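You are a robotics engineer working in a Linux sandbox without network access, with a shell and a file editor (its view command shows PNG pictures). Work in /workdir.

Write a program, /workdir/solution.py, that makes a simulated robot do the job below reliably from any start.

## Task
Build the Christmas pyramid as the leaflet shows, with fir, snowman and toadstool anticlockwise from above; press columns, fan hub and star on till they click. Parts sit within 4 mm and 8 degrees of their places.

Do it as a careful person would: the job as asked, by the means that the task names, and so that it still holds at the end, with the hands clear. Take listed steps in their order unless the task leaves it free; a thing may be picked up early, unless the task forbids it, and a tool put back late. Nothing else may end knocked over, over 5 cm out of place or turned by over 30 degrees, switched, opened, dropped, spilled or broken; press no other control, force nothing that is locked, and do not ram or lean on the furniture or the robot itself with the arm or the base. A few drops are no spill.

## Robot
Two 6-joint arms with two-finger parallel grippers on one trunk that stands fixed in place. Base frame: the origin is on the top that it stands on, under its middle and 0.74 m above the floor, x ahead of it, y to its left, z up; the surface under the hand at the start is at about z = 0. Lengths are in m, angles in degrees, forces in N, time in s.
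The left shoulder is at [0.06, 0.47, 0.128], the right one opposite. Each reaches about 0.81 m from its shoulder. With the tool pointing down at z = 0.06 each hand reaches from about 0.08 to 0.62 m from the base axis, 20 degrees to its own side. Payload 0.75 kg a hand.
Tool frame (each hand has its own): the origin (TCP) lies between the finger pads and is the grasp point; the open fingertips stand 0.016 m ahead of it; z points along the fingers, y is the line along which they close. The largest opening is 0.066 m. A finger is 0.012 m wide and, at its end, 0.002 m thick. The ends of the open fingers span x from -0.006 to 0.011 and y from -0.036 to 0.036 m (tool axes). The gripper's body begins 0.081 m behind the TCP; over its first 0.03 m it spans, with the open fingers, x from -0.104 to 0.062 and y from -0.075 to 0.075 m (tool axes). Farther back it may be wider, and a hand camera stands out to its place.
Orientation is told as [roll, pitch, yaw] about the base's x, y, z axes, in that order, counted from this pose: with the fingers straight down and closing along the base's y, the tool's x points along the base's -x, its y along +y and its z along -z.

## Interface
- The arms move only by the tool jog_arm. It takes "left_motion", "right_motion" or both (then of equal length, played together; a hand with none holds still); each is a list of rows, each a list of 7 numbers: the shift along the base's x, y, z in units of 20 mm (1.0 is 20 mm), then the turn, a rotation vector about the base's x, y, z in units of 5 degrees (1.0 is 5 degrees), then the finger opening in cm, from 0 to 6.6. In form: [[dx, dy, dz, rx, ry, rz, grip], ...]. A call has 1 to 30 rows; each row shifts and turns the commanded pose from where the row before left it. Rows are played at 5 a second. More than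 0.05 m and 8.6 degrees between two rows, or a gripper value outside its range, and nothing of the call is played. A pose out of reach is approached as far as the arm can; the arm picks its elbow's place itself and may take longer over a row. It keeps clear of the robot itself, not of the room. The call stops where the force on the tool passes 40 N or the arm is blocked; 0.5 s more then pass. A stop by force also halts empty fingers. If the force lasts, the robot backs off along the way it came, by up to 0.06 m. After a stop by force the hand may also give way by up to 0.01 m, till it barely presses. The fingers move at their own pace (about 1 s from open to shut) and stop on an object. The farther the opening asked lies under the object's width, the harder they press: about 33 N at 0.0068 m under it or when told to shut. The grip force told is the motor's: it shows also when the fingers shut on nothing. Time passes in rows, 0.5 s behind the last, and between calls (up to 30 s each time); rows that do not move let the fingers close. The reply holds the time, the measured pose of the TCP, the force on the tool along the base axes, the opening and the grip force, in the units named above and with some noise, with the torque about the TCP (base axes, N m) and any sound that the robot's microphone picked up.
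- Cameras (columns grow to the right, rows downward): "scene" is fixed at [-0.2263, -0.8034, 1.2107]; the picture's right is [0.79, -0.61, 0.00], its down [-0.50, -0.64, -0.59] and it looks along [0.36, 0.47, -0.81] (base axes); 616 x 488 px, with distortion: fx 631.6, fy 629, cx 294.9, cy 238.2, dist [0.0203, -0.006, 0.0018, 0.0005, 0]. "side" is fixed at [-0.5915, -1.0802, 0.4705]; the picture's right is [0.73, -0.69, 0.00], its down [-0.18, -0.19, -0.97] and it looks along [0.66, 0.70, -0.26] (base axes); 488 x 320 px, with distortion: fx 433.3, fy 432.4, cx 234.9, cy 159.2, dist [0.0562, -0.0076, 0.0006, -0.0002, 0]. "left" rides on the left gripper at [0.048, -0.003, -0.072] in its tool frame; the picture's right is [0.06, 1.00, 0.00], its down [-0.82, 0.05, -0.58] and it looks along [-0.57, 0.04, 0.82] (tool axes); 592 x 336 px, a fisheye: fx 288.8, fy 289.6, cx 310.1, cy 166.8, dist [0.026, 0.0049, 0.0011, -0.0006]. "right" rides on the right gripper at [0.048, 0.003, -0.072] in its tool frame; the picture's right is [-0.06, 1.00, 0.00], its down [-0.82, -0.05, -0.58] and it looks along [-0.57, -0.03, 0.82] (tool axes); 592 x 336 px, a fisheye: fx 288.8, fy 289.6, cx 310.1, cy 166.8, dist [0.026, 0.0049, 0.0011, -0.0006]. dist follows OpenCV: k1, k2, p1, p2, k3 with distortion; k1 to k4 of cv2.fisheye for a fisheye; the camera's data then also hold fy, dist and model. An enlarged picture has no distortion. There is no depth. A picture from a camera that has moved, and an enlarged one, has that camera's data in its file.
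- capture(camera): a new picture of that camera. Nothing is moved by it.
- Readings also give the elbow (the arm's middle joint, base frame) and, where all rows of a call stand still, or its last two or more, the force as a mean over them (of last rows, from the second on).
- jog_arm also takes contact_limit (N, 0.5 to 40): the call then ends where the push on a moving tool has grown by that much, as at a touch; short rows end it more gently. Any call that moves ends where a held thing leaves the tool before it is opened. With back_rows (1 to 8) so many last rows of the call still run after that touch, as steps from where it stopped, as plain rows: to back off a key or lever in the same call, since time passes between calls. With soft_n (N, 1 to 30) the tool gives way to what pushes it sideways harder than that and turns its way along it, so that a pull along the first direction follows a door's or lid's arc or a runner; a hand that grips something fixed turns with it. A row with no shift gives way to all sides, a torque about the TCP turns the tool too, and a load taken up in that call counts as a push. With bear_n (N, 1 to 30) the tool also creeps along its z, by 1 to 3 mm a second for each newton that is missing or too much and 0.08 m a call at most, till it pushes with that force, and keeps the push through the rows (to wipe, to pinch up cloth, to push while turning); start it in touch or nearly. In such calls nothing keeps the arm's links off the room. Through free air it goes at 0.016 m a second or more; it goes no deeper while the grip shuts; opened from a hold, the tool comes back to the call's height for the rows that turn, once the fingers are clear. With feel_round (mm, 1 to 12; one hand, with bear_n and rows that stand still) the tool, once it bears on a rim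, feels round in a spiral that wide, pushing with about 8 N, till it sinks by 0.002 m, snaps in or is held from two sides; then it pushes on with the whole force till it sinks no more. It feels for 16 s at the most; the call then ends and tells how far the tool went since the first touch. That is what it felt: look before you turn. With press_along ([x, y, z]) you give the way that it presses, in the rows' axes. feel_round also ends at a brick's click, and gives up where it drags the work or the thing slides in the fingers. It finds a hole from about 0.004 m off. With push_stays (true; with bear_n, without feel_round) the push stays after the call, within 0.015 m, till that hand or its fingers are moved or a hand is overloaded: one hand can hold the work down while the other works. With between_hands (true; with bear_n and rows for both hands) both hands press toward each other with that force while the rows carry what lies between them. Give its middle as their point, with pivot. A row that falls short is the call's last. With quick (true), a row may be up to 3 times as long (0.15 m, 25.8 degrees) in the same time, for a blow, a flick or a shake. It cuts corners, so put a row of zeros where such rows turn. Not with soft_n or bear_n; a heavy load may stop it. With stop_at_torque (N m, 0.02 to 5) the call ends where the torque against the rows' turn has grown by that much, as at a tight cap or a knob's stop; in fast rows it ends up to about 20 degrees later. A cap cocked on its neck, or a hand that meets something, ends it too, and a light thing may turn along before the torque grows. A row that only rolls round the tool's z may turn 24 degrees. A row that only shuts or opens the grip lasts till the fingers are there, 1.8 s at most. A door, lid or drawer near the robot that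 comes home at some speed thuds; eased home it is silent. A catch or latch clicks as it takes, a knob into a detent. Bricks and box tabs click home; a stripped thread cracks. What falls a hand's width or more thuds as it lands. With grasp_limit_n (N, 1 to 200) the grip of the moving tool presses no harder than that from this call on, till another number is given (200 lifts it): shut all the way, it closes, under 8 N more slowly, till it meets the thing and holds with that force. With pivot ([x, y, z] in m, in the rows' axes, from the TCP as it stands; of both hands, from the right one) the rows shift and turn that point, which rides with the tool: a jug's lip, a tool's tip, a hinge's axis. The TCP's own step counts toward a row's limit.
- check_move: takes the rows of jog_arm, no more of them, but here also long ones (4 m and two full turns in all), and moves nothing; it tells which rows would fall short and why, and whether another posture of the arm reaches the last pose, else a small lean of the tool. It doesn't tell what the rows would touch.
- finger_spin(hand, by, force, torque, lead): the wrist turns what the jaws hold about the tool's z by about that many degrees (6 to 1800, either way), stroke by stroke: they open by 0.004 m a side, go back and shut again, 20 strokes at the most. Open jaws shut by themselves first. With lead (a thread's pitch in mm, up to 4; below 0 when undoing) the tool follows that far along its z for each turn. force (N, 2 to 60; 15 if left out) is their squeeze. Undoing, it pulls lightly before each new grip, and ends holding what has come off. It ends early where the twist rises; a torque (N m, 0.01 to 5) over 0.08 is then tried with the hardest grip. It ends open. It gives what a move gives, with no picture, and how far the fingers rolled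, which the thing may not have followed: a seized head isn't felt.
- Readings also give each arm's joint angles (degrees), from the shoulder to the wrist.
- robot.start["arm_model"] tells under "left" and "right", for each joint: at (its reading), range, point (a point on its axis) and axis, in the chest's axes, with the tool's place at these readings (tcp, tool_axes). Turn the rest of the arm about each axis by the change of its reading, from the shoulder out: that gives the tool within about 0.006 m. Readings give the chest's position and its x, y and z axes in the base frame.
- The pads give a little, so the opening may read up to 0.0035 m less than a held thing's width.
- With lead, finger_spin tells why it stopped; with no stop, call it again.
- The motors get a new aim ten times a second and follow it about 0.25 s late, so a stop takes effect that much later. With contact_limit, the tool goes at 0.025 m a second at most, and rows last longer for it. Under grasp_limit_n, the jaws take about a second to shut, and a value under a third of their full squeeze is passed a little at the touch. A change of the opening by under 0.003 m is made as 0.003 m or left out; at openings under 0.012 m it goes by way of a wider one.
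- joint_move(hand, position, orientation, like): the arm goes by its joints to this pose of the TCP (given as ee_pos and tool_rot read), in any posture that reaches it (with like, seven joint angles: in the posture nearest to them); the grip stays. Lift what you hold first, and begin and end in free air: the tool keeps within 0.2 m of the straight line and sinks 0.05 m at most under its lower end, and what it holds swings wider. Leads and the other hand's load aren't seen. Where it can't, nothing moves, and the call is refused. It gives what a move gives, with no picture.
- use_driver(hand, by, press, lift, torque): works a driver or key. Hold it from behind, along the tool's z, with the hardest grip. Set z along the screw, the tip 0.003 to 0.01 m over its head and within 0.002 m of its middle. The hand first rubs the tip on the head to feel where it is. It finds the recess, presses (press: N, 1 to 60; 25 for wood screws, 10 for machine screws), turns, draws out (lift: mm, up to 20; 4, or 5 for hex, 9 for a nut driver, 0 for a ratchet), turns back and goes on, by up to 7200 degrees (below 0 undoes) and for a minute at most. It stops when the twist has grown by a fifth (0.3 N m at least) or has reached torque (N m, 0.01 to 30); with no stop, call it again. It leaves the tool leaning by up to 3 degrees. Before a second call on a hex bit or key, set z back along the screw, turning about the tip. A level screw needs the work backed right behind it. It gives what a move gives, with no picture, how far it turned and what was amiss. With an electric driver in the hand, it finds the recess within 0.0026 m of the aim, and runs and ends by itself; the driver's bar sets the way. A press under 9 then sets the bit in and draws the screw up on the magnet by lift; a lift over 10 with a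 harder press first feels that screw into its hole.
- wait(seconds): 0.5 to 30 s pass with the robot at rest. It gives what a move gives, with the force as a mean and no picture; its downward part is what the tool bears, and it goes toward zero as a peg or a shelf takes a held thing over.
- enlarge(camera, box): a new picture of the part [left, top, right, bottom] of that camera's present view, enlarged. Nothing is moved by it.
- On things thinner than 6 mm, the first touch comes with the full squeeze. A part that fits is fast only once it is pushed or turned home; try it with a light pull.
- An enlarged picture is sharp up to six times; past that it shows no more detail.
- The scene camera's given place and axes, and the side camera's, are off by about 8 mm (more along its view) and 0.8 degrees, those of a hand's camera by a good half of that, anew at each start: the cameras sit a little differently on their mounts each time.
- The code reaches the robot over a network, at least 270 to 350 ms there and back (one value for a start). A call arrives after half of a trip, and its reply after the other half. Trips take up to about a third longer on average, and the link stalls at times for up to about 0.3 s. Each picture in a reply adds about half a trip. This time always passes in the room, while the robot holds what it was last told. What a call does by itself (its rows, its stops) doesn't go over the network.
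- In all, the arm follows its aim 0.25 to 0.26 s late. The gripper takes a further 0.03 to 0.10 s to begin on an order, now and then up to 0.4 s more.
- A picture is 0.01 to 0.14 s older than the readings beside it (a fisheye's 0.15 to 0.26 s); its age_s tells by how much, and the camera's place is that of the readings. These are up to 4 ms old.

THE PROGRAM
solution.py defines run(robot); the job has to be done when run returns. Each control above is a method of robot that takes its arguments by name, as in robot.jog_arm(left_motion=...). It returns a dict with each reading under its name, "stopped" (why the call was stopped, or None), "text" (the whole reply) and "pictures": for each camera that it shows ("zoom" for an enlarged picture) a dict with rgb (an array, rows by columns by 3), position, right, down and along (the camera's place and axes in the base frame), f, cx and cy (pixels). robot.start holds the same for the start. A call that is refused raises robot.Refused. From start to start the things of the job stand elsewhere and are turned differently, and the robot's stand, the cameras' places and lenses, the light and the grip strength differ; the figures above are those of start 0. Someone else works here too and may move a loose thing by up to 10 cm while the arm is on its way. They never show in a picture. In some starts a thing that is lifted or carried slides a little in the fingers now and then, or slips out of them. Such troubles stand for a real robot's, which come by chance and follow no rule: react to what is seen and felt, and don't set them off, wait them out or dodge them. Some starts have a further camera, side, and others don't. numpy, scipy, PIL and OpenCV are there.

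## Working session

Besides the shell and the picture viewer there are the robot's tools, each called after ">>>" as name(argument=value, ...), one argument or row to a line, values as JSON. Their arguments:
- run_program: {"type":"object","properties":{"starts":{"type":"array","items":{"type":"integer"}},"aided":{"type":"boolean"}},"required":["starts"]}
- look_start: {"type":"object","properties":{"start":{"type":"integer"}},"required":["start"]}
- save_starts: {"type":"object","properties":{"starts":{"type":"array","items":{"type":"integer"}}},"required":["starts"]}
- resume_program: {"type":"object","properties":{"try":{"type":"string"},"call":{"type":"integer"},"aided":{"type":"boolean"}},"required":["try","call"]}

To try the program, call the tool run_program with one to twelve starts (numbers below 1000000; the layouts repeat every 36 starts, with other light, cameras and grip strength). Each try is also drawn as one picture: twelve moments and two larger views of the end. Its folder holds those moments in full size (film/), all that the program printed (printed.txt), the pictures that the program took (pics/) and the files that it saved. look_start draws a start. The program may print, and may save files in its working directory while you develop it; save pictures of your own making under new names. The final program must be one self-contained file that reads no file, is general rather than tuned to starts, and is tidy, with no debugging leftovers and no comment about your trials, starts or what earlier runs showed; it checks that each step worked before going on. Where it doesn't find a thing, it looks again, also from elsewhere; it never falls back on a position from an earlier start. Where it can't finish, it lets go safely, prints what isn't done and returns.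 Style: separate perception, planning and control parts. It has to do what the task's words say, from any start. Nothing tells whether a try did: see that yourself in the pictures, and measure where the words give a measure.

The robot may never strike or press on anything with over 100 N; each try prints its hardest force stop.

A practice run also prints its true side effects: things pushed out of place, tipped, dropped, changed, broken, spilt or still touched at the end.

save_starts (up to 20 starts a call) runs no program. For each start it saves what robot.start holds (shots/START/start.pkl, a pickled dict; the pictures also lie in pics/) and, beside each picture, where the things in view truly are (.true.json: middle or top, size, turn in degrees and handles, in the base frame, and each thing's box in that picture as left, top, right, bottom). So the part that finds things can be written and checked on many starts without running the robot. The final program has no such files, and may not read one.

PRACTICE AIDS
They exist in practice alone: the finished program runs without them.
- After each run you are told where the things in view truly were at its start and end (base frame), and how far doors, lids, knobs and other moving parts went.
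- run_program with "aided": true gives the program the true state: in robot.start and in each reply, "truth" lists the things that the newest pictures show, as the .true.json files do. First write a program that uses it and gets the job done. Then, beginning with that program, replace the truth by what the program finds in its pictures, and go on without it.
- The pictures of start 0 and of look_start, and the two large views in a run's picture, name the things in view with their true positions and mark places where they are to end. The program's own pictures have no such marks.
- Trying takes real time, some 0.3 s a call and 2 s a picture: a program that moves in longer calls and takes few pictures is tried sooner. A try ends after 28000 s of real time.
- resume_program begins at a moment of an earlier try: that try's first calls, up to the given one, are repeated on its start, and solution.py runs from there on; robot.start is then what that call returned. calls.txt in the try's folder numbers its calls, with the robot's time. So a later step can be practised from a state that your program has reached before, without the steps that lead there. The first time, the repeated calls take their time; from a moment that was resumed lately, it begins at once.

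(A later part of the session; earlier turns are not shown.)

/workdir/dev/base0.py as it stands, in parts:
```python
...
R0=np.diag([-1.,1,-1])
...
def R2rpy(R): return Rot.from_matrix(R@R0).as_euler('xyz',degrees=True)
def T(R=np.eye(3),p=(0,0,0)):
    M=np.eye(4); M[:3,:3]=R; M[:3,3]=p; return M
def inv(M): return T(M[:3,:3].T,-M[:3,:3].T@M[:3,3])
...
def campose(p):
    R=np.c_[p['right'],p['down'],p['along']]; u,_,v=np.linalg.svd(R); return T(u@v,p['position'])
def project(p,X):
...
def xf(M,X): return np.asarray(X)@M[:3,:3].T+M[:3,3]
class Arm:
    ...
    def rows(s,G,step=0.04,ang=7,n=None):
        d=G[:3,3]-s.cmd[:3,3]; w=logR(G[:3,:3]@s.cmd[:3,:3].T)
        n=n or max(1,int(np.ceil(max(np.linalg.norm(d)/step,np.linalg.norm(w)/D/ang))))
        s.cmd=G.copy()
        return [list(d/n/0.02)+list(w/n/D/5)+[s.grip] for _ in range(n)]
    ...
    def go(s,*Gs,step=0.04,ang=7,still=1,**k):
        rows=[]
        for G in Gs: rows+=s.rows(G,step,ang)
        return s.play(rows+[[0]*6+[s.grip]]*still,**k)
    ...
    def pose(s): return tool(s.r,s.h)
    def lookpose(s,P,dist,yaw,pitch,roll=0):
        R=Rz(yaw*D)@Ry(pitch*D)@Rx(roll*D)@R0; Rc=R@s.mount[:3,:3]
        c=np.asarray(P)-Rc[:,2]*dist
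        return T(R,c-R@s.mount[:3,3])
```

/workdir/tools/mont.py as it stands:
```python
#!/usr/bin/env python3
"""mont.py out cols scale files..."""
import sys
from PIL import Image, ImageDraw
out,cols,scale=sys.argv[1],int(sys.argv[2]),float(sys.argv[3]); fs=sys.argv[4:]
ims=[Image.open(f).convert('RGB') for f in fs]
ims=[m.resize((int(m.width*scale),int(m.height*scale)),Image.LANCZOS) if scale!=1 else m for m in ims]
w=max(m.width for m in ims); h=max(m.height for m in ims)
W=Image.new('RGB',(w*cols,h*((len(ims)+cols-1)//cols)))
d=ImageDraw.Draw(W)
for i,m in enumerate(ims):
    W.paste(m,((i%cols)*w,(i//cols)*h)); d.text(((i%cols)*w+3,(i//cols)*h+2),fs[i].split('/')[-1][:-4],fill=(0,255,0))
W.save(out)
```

View /tmp/a.png

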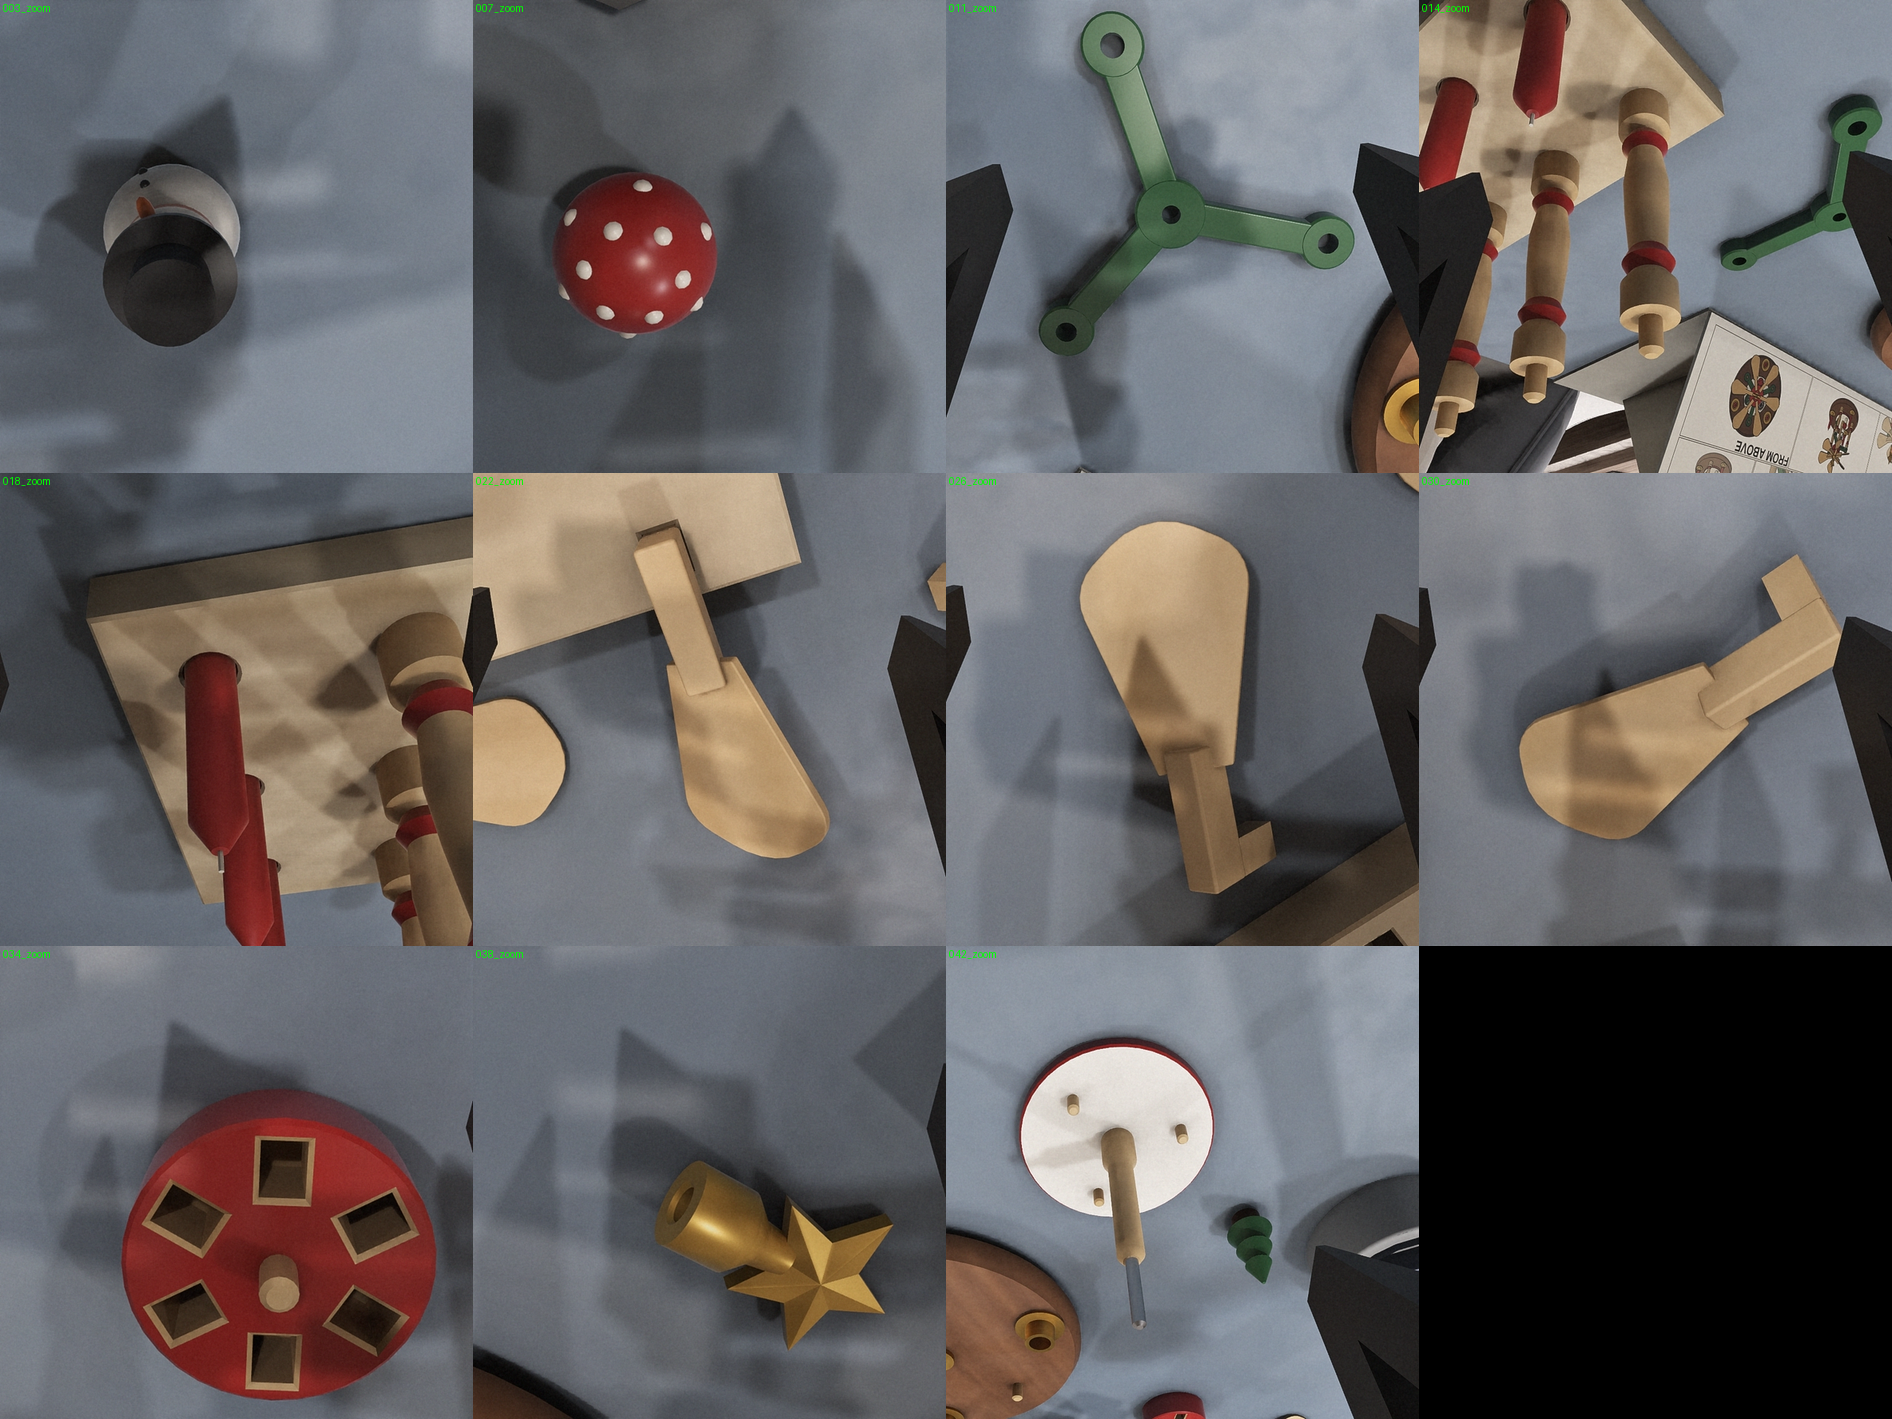

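```bash
cd /workdir; cat > solution.py <<'E'
import sys; sys.path.insert(0,'/workdir/dev')
from base0 import *
def run(robot):
    R=Arm(robot,'right'); L=Arm(robot,'left')
    log=[]
    def shot(a,P,size,name):
        r=robot.capture(camera=a.h); p=r['pictures'][a.h]
        uv=project(p,xf(inv(campose(p)),[P]))[0]; d=np.linalg.norm(p['position']-P); w=min(167,size/d*289/2)
        uv=np.clip(uv,[w,w],[592-w,336-w]); box=[int(max(0,uv[0]-w)),int(max(0,uv[1]-w)),int(min(592,uv[0]+w)),int(min(336,uv[1]+w))]
        z=robot.enlarge(camera=a.h,box=box)['pictures']['zoom']
        log.append(dict(name=name,hand=a.h,r={k:v for k,v in a.r.items()},full=p,zoom=z,box=box,cmd=a.cmd.copy()))
        if 'out of reach' in a.r['text']: print(name,'short')
    def view(a,P,dist,yaw,pitch,size,name,up=0.24,roll=0):
        G=a.lookpose(P,dist,yaw,pitch,roll); U=G.copy(); U[2,3]=max(up,G[2,3]); V=a.cmd.copy(); V[2,3]=max(up,V[2,3])
        a.go(V,U,G,still=2); shot(a,np.array(P),size,name)
    t={}
    for x in robot.start['truth']: t.setdefault(x['name'].split()[-1],[]).append(np.array(x['centre']))
    def az(a,P): return np.degrees(np.arctan2(P[1]-(0.47 if a.h=='left' else -0.47),P[0]-0.06))
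    for n,d,s in [('fir',0.15,0.09),('snowman',0.15,0.09),('toadstool',0.15,0.09),('turntable',0.24,0.2)]:
        P=t[n][0]; 
        view(R,P,d,az(R,P),-30,s,n)
    P=t['taper'][0]; view(R,P,0.16,az(R,P)+15,-32,0.11,'taper')
    P=t['column'][0]; view(R,P,0.17,az(R,P)-15,-45,0.16,'column')
    P=t['yoke'][0]; view(R,P,0.2,az(R,P)+10,-10,0.19,'yoke'); view(R,P,0.2,az(R,P),25,0.19,'yoke')
    R.go(T(R.cmd[:3,:3],[0.3,-0.35,0.28]))
    B=t['base'][0]
    view(L,B,0.2,az(L,B),-25,0.25,'base')
    view(L,B+[0.0,0.07,0.0],0.14,az(L,B),-22,0.09,'base')
    view(L,B,0.14,az(L,B),-22,0.08,'base')
    pickle.dump(log,open('log.pkl','wb'))
E
```

```text
(no output)
```

>>> run_program(
  starts=[8],
  aided=true,
)

```text
start 8: the program ran to its end; ended at 28 s after 34 calls; force stops 1, the hardest at 42 N; side effects: none; picture: runs/006_start8/film.png
truly, at the start (base frame, m): round pyramid base middle [0.34, 0.02, 0.023], turned -90.0 degrees; spindle turntable middle [0.253, -0.173, 0.068], turned -93.0 degrees; little fir middle [0.487, -0.008, 0.028], turned -14.0 degrees; little snowman middle [0.183, -0.277, 0.026], turned 152.0 degrees; little toadstool middle [0.125, -0.2, 0.021], turned -98.0 degrees; thin taper middle [0.381, -0.432, 0.04], turned -69.0 degrees; thin taper middle [0.432, -0.412, 0.04], turned -69.0 degrees; thin taper middle [0.483, -0.392, 0.04], turned -69.0 degrees; three-armed yoke middle [0.435, -0.179, 0.006], turned -91.0 degrees; fan vane middle [0.464, 0.479, 0.008], turned -38.0 degrees; fan vane middle [0.36, 0.16, 0.008], turned 174.0 degrees; fan vane middle [0.32, 0.445, 0.008], turned 39.0 degrees; fan vane middle [0.149, 0.176, 0.008], turned 84.0 degrees; fan vane middle [0.237, 0.277, 0.008], turned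 -32.0 degrees; fan vane middle [0.483, 0.352, 0.008], turned 66.0 degrees; turned column middle [0.36, -0.38, 0.078], turned -69.0 degrees
truly, at the end (base frame, m): round pyramid base middle [0.34, 0.02, 0.023], turned -90.0 degrees; spindle turntable middle [0.253, -0.173, 0.068], turned -93.0 degrees; little fir middle [0.487, -0.008, 0.028], turned -14.0 degrees; little snowman middle [0.183, -0.277, 0.026], turned 152.0 degrees; little toadstool middle [0.125, -0.2, 0.021], turned -98.0 degrees; thin taper middle [0.381, -0.432, 0.04], turned -69.0 degrees; thin taper middle [0.432, -0.412, 0.04], turned -69.0 degrees; thin taper middle [0.483, -0.392, 0.04], turned -69.0 degrees; three-armed yoke middle [0.435, -0.179, 0.006], turned -91.0 degrees; fan vane middle [0.464, 0.479, 0.008], turned -38.0 degrees; fan vane middle [0.36, 0.16, 0.008], turned 174.0 degrees; fan vane middle [0.32, 0.445, 0.008], turned 39.0 degrees; fan vane middle [0.149, 0.176, 0.008], turned 84.0 degrees; fan vane middle [0.237, 0.277, 0.008], turned -32.0 degrees; fan vane middle [0.483, 0.352, 0.008], turned 66.0 degrees; turned column middle [0.36, -0.38, 0.078], turned -69.0 degrees
STOP stopped in row 14 (right hand): the force on the tool passed its limit at 42 N (the readings are from after the stop) (hand on the other arm); the commanded pose is now the measured one
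snowman short
toadstool short
turntable short
taper short
column short
yoke short
yoke short
base short
base short
base short
```

```bash
cd /workdir; python3 tools/mont.py /tmp/a.png 4 0.8 runs/006*/pics/*zoom.png
```

```text
(no output)
```

View /tmp/a.png

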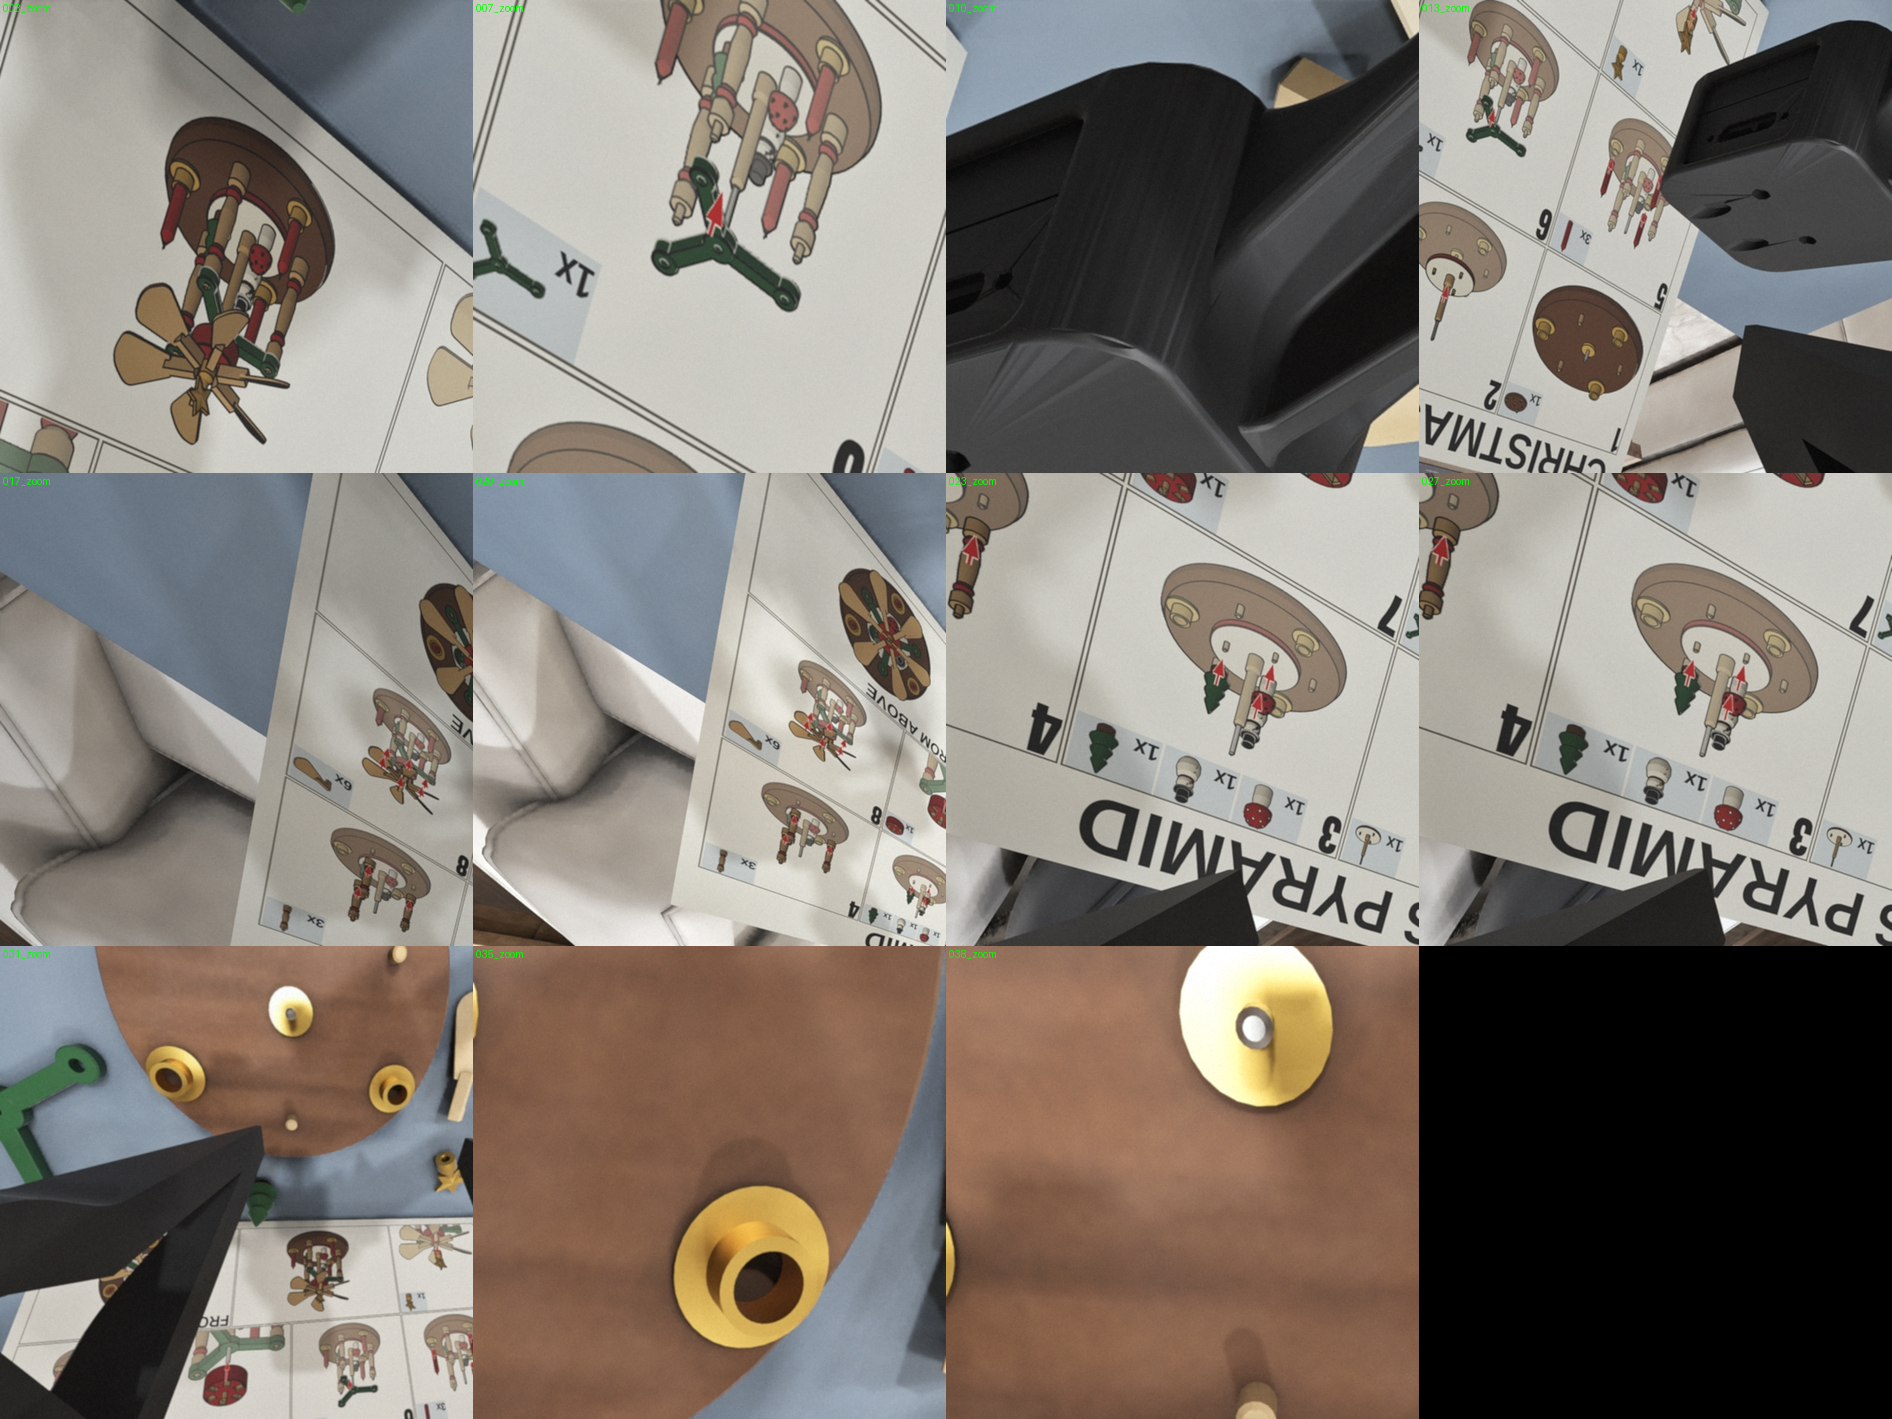

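```bash
cd /workdir; cat >> dev/base0.py <<'E'
def az(a,P): return np.degrees(np.arctan2(P[1]-(0.47 if a.h=='left' else -0.47),P[0]-0.06))
def park(a):
    s=1 if a.h=='left' else -1
    U=a.cmd.copy(); U[2,3]=0.3
    a.go(U,T(R0,[0.33,0.5*s,0.3]))
class Log(list):
    def shot(log,a,P,size,name,full=True):
        robot=a.rb
        p=robot.capture(camera=a.h)['pictures'][a.h] if full else None
        q=robot.start['pictures'][a.h]; C=a.pose()@a.mount
        uv=project(q,xf(inv(C),[P]))[0]; d=np.linalg.norm(C[:3,3]-P); w=min(167,size/d*289/2)
        uv=np.clip(uv,[w,w],[592-w,336-w]); box=[int(max(0,uv[0]-w)),int(max(0,uv[1]-w)),int(min(592,uv[0]+w)),int(min(336,uv[1]+w))]
        z=robot.enlarge(camera=a.h,box=box)['pictures']['zoom']
        log.append(dict(name=name,hand=a.h,r={k:v for k,v in a.r.items()},full=p,zoom=z,box=box,cmd=a.cmd.copy()))
        if 'out of reach' in a.r['text']: print(name,'short')
    def view(log,a,P,dist,yaw,pitch,size,name,up=0.24,roll=0,full=True):
        G=a.lookpose(P,dist,yaw,pitch,roll); U=G.copy(); U[2,3]=max(up,G[2,3]); V=a.cmd.copy(); V[2,3]=max(up,V[2,3])
        a.go(V,U,G,still=2); log.shot(a,np.array(P),size,name,full)
    def save(log): pickle.dump(list(log),open('log.pkl','wb'))
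def truths(robot):
    t={}
    for x in robot.start['truth']: t.setdefault(x['name'].split()[-1],[]).append(np.array(x['centre']))
    return t
E
cat > solution.py <<'E'
import sys; sys.path.insert(0,'/workdir/dev')
from base0 import *
def run(robot):
    R=Arm(robot,'right'); L=Arm(robot,'left'); log=Log(); view=log.view; t=truths(robot)
    park(L)
    for n,d,s in [('fir',0.15,0.09),('snowman',0.15,0.09),('toadstool',0.15,0.09),('turntable',0.22,0.2)]:
        P=t[n][0]; 
        view(R,P,d,az(R,P),-30,s,n)
    P=t['taper'][0]; view(R,P,0.16,az(R,P)-15,-32,0.11,'taper')
    P=t['column'][0]; view(R,P,0.16,az(R,P)-5,-45,0.16,'column')
    P=t['yoke'][0]; view(R,P,0.18,az(R,P)+10,0,0.19,'yoke'); view(R,P,0.2,az(R,P),25,0.19,'yoke')
    park(R)
    B=t['base'][0]
    view(L,B,0.2,az(L,B),-25,0.25,'base')
    view(L,B+[0.0,0.07,0.0],0.14,az(L,B),-22,0.09,'base')
    view(L,B,0.14,az(L,B),-22,0.08,'base')
    rng=np.random.default_rng(0)
    for a,o in ((L,R),(R,L)):
        park(o)
        for k in range(30):
            P=B+np.r_[rng.uniform(-.03,.03,2),0]
            while True:
                G=a.lookpose(P,rng.uniform(0.24,0.36),az(a,B)+rng.uniform(-70,70),rng.uniform(-25,35),rng.uniform(-20,20))
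                if G[2,3]>0.17 and 0.17<G[0,3]<0.38:
                    c=a.cmd.copy(); rows=a.rows(G); a.cmd=c
                    if len(rows)<30 and 'every row' in robot.check_move(**{a.h+'_motion':[[float(x) for x in r] for r in rows]})['text']: break
            a.go(G,still=2); log.shot(a,B,0.27,'cal',full=False)
    log.save()
E
```

```text
(no output)
```

>>> run_program(
  starts=[2],
  aided=true,
)

```text
start 2: the program ran to its end; ended at 11448 s after 31808 calls; force stops 0; side effects: none; picture: runs/007_start2/film.png
truly, at the start (base frame, m): round pyramid base middle [0.381, 0.027, 0.023], turned -178.0 degrees; spindle turntable middle [0.178, -0.075, 0.068], turned -64.0 degrees; little fir middle [0.118, -0.332, 0.028], turned -66.0 degrees; little snowman middle [0.233, -0.227, 0.026], turned -152.0 degrees; little toadstool middle [0.344, -0.185, 0.021], turned 4.0 degrees; thin taper middle [0.434, -0.387, 0.04], turned -97.0 degrees; thin taper middle [0.489, -0.393, 0.04], turned -97.0 degrees; thin taper middle [0.544, -0.4, 0.04], turned -97.0 degrees; three-armed yoke middle [0.518, -0.206, 0.006], turned -85.0 degrees; fan vane middle [0.399, 0.495, 0.008], turned 7.0 degrees; fan vane middle [0.506, 0.418, 0.008], turned 96.0 degrees; fan vane middle [0.353, 0.32, 0.03], turned 180.0 degrees; fan vane middle [0.207, 0.25, 0.008], turned 90.0 degrees; fan vane middle [0.266, 0.43, 0.008], turned -27.0 degrees; fan vane middle [0.434, 0.194, 0.008], turned -14.0 degrees; turned column middle [0.441, -0.331, 0.078], turned -97.0 degrees
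truly, at the end (base frame, m): round pyramid base middle [0.381, 0.027, 0.023], turned -178.0 degrees; spindle turntable middle [0.178, -0.075, 0.068], turned -64.0 degrees; little fir middle [0.118, -0.332, 0.028], turned -66.0 degrees; little snowman middle [0.233, -0.227, 0.026], turned -152.0 degrees; little toadstool middle [0.344, -0.185, 0.021], turned 4.0 degrees; thin taper middle [0.434, -0.387, 0.04], turned -97.0 degrees; thin taper middle [0.489, -0.393, 0.04], turned -97.0 degrees; thin taper middle [0.544, -0.4, 0.04], turned -97.0 degrees; three-armed yoke middle [0.518, -0.206, 0.006], turned -85.0 degrees; fan vane middle [0.399, 0.495, 0.008], turned 7.0 degrees; fan vane middle [0.506, 0.418, 0.008], turned 96.0 degrees; fan vane middle [0.353, 0.32, 0.03], turned 180.0 degrees; fan vane middle [0.207, 0.25, 0.008], turned 90.0 degrees; fan vane middle [0.266, 0.43, 0.008], turned -27.0 degrees; fan vane middle [0.434, 0.194, 0.008], turned -14.0 degrees; turned column middle [0.441, -0.331, 0.078], turned -97.0 degrees
fir short
yoke short
yoke short
base short
base short
base short
cal short
cal short
cal short
```

```bash
cd /workdir; python3 tools/mont.py /tmp/a.png 4 0.8 $(ls runs/007*/pics/*zoom.png | head -12)
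```

```text
(no output)
```

View /tmp/a.png

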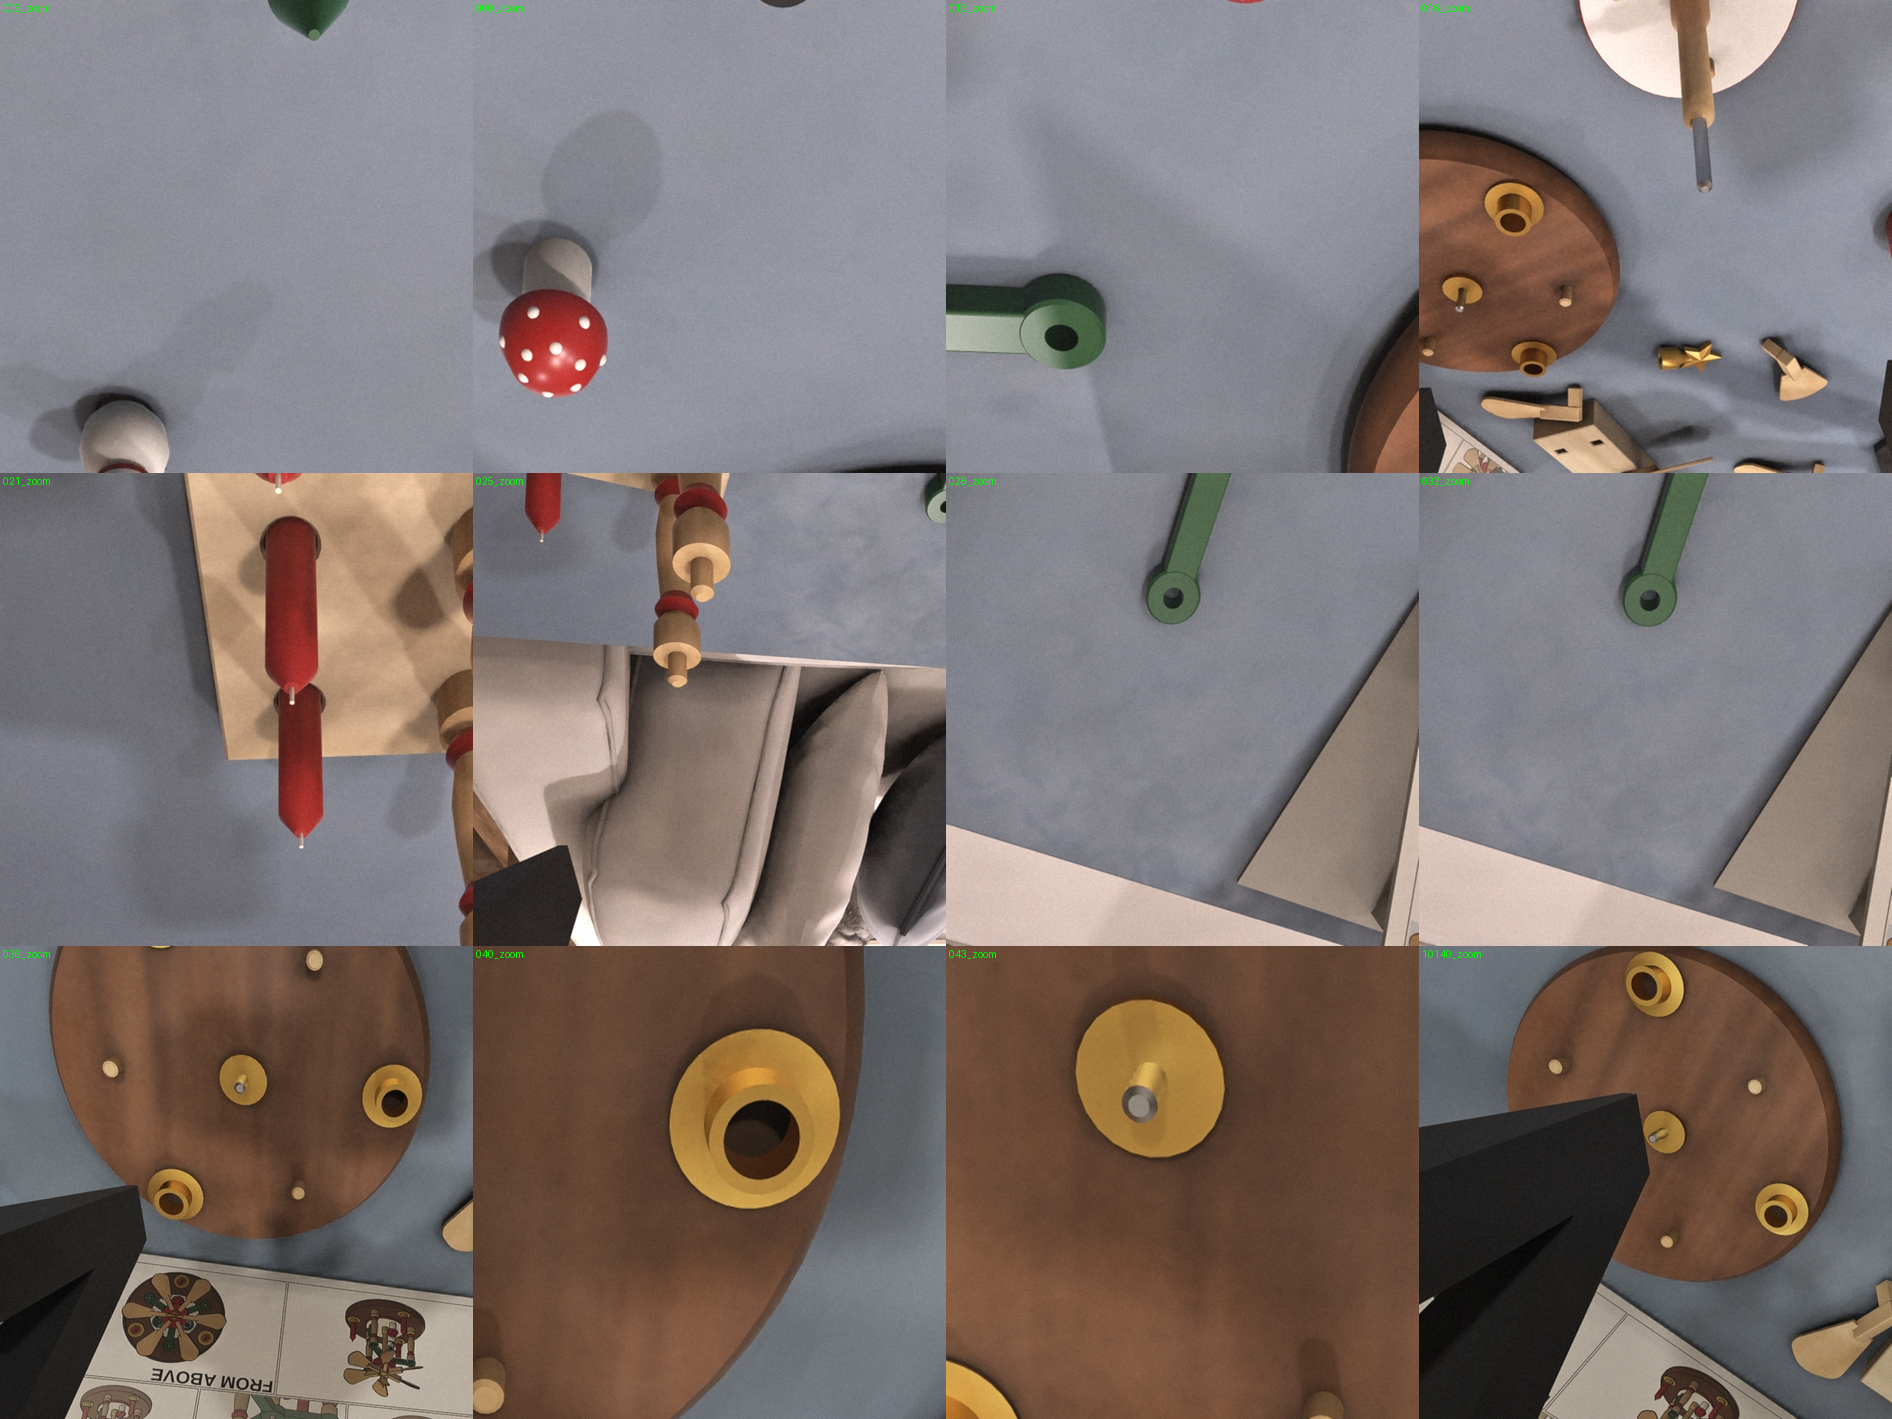

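```bash
cd /workdir; python3 -c "
import pickle,sys
sys.path.insert(0,'dev')
from base0 import *
L=pickle.load(open('runs/007_start2/log.pkl','rb'))
for i,e in enumerate(L):
    h=e['hand'];r=e['r']
    if i<16 or i%6==0 or 'out of' in r['text']: print(i,e['name'],h,r[h+'_ee_pos'],r[h+'_tool_rot'],np.round(e['cmd'][:3,3],3),np.round(R2rpy(e['cmd'][:3,:3])),r[h+'_joint angles'],[l[50:] for l in r['text'].split('\n') if 'out of' in l])
"
```

```text
0 fir right [0.1041, -0.3781, 0.2454] [1.5, -29.2, 63.8] [ 0.093 -0.385  0.053] [  0. -30.  67.] [21.5, -70.2, 0.0, 133.7, 20.4, 94.8, -37.1] ["arm can: row 12 (row 12: the arm can't take that pose from this posture; short by 0.014 m and 3.0 degrees)"]
1 snowman right [0.2096, -0.2665, 0.2413] [1.5, -28.9, 51.4] [ 0.197 -0.273  0.051] [ -0. -30.  55.] [53.2, -39.2, 0.0, 125.7, 0.8, 64.6, 1.2] []
2 toadstool right [0.3127, -0.2153, 0.2355] [1.7, -28.3, 41.8] [ 0.301 -0.224  0.046] [  0. -30.  45.] [45.2, -17.8, 0.0, 111.8, 0.1, 57.7, 2.9] []
3 turntable right [0.1508, -0.1816, 0.3132] [1.8, -28.5, 69.5] [ 0.138 -0.19   0.123] [  0. -30.  73.] [72.1, -27.5, 0.0, 104.6, 0.6, 74.4, 2.1] []
4 taper right [0.3787, -0.3713, 0.2561] [1.4, -30.3, -5.6] [ 0.366 -0.381  0.067] [  0. -32.  -2.] [25.5, -22.2, 0.0, 112.2, -15.5, 63.7, 34.3] []
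5 column right [0.3848, -0.3374, 0.2765] [2.4, -43.2, 11.2] [ 0.37  -0.347  0.089] [  0. -45.  15.] [27.0, -27.2, 0.0, 117.2, -11.3, 47.9, 19.2] []
6 yoke right [0.4414, -0.2817, 0.4252] [-1.8, -19.1, 25.7] [ 0.473 -0.239  0.082] [ 0.  0. 40.] [27.3, 22.0, 0.0, 18.0, -2.7, 121.0, 0.1] ['arm can: row 9 (row 9: the arm is stretched; short by 0.014 m and 4.0 degrees)']
7 yoke right [0.4426, -0.281, 0.4252] [-1.7, -19.4, 25.7] [ 0.497 -0.213  0.118] [ 0. 25. 30.] [27.4, 22.2, 0.0, 17.6, -2.6, 120.9, 0.1] ['arm can: row 1 (row 1: the arm is stretched; short by 0.039 m and 0.0 degrees)']
8 base left [0.3466, 0.0705, 0.2787] [0.7, 0.2, -0.5] [0.319 0.105 0.078] [ -0. -25. -54.] [54.4, 42.4, 0.0, 13.3, -0.2, 125.0, 53.7] ['rm can: row 2 (row 2: joint 5 at its end (1 is at the shoulder); short by 0.035 m and 5.0 degrees)']
9 base left [0.3462, 0.0707, 0.2798] [0.6, 0.1, -0.6] [0.352 0.133 0.051] [  0. -22. -54.] [54.5, 41.9, 0.0, 14.1, -0.2, 124.6, 53.7] ['rm can: row 1 (row 1: joint 5 at its end (1 is at the shoulder); short by 0.032 m and 0.0 degrees)']
10 base left [0.3461, 0.0704, 0.2806] [0.5, 0.0, -0.6] [0.352 0.063 0.051] [  0. -22. -54.] [54.5, 42.5, 0.0, 12.6, -0.3, 125.3, 53.7] ['rm can: row 1 (row 1: joint 5 at its end (1 is at the shoulder); short by 0.035 m and 0.0 degrees)']
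11 cal left [0.2321, 0.18, 0.4047] [-6.8, 12.2, 11.8] [0.239 0.174 0.172] [-15. -19. -35.] [51.0, 6.0, 0.0, 47.6, 17.1, 124.7, 73.5] []
12 cal left [0.1718, 0.0721, 0.4161] [-2.2, 19.7, 55.1] [0.178 0.063 0.182] [-18. -10.   7.] [66.9, 19.8, 0.0, 24.8, 18.1, 121.5, 133.8] []
13 cal left [0.1801, 0.1278, 0.4067] [-7.7, 16.3, 39.5] [0.188 0.122 0.175] [-20. -17.  -6.] [63.0, 3.1, 0.0, 51.8, 15.3, 113.0, 111.1] []
14 cal left [0.1908, 0.1198, 0.4165] [-6.2, 17.7, 33.7] [0.201 0.111 0.181] [-20. -15. -13.] [60.5, 10.8, 0.0, 38.9, 20.1, 120.9, 106.9] []
15 cal left [0.2001, 0.1789, 0.4083] [-4.1, 11.0, 14.1] [0.208 0.175 0.176] [-12. -19. -35.] [57.1, 3.8, 0.0, 49.2, 14.6, 125.7, 80.2] []
18 cal left [0.1936, 0.1135, 0.419] [-4.9, 16.3, 47.2] [0.205 0.105 0.185] [-17. -15.   1.] [62.4, 11.9, 0.0, 36.1, 15.9, 120.7, 119.7] []
24 cal left [0.1721, 0.1616, 0.4024] [-8.4, 14.7, 34.1] [0.179 0.154 0.17 ] [-19. -19. -12.] [61.8, -4.0, 0.0, 61.3, 14.7, 111.9, 103.7] []
30 cal left [0.1958, 0.0985, 0.415] [-2.9, 21.2, 37.8] [0.205 0.09  0.18 ] [-20. -10.  -9.] [59.7, 19.3, 0.0, 26.4, 25.6, 125.5, 114.6] []
36 cal left [0.1791, 0.1292, 0.4077] [-6.1, 15.9, 40.5] [0.185 0.124 0.177] [-18. -16.  -6.] [63.2, 4.1, 0.0, 50.0, 15.3, 115.1, 112.4] []
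42 cal right [0.3829, 0.0805, 0.2931] [-10.2, -38.3, 85.9] [ 0.275 -0.131  0.172] [  4. -21.  53.] [57.1, 43.7, 0.0, 17.8, 8.1, 80.0, -23.9] ['arm can: row 4 (row 4: the arm is stretched; short by 0.008 m and 2.0 degrees)']
48 cal right [0.3221, 0.0933, 0.3017] [-19.2, -31.2, 94.2] [ 0.216 -0.118  0.177] [ -7. -19.  59.] [66.2, 43.5, 0.0, 14.7, -3.5, 86.0, -23.5] []
54 cal right [0.3009, 0.1083, 0.286] [-7.5, -37.2, 70.6] [ 0.196 -0.108  0.174] [  6. -19.  38.] [69.6, 36.6, 0.0, 31.8, -7.1, 74.4, 1.1] []
58 cal right [0.3901, 0.0732, 0.2916] [1.9, -39.5, 72.9] [ 0.293 -0.139  0.171] [ 12. -18.  46.] [54.6, 45.9, 0.0, 13.7, 13.4, 83.1, -16.1] ['arm can: row 2 (row 2: the arm is stretched; short by 0.008 m and 1.0 degrees)']
60 cal right [0.3069, 0.0733, 0.2847] [9.6, -40.3, 50.8] [ 0.207 -0.141  0.173] [ 20. -16.  26.] [65.6, 22.5, 0.0, 57.4, 0.0, 58.9, 11.2] []
63 cal right [0.3424, 0.0934, 0.2986] [2.2, -38.5, 73.3] [ 0.21  -0.113  0.172] [-15. -18.  65.] [60.1, 45.3, 0.0, 12.8, 10.3, 84.7, -11.5] ['arm can: row 1 (row 1: the arm is stretched; short by 0.008 m and 7.0 degrees)']
66 cal right [0.3866, 0.0678, 0.3134] [31.2, -36.8, 42.8] [ 0.255 -0.136  0.183] [  9. -15.  46.] [50.6, 39.2, 0.0, 25.6, 27.1, 76.6, 0.2] []
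```

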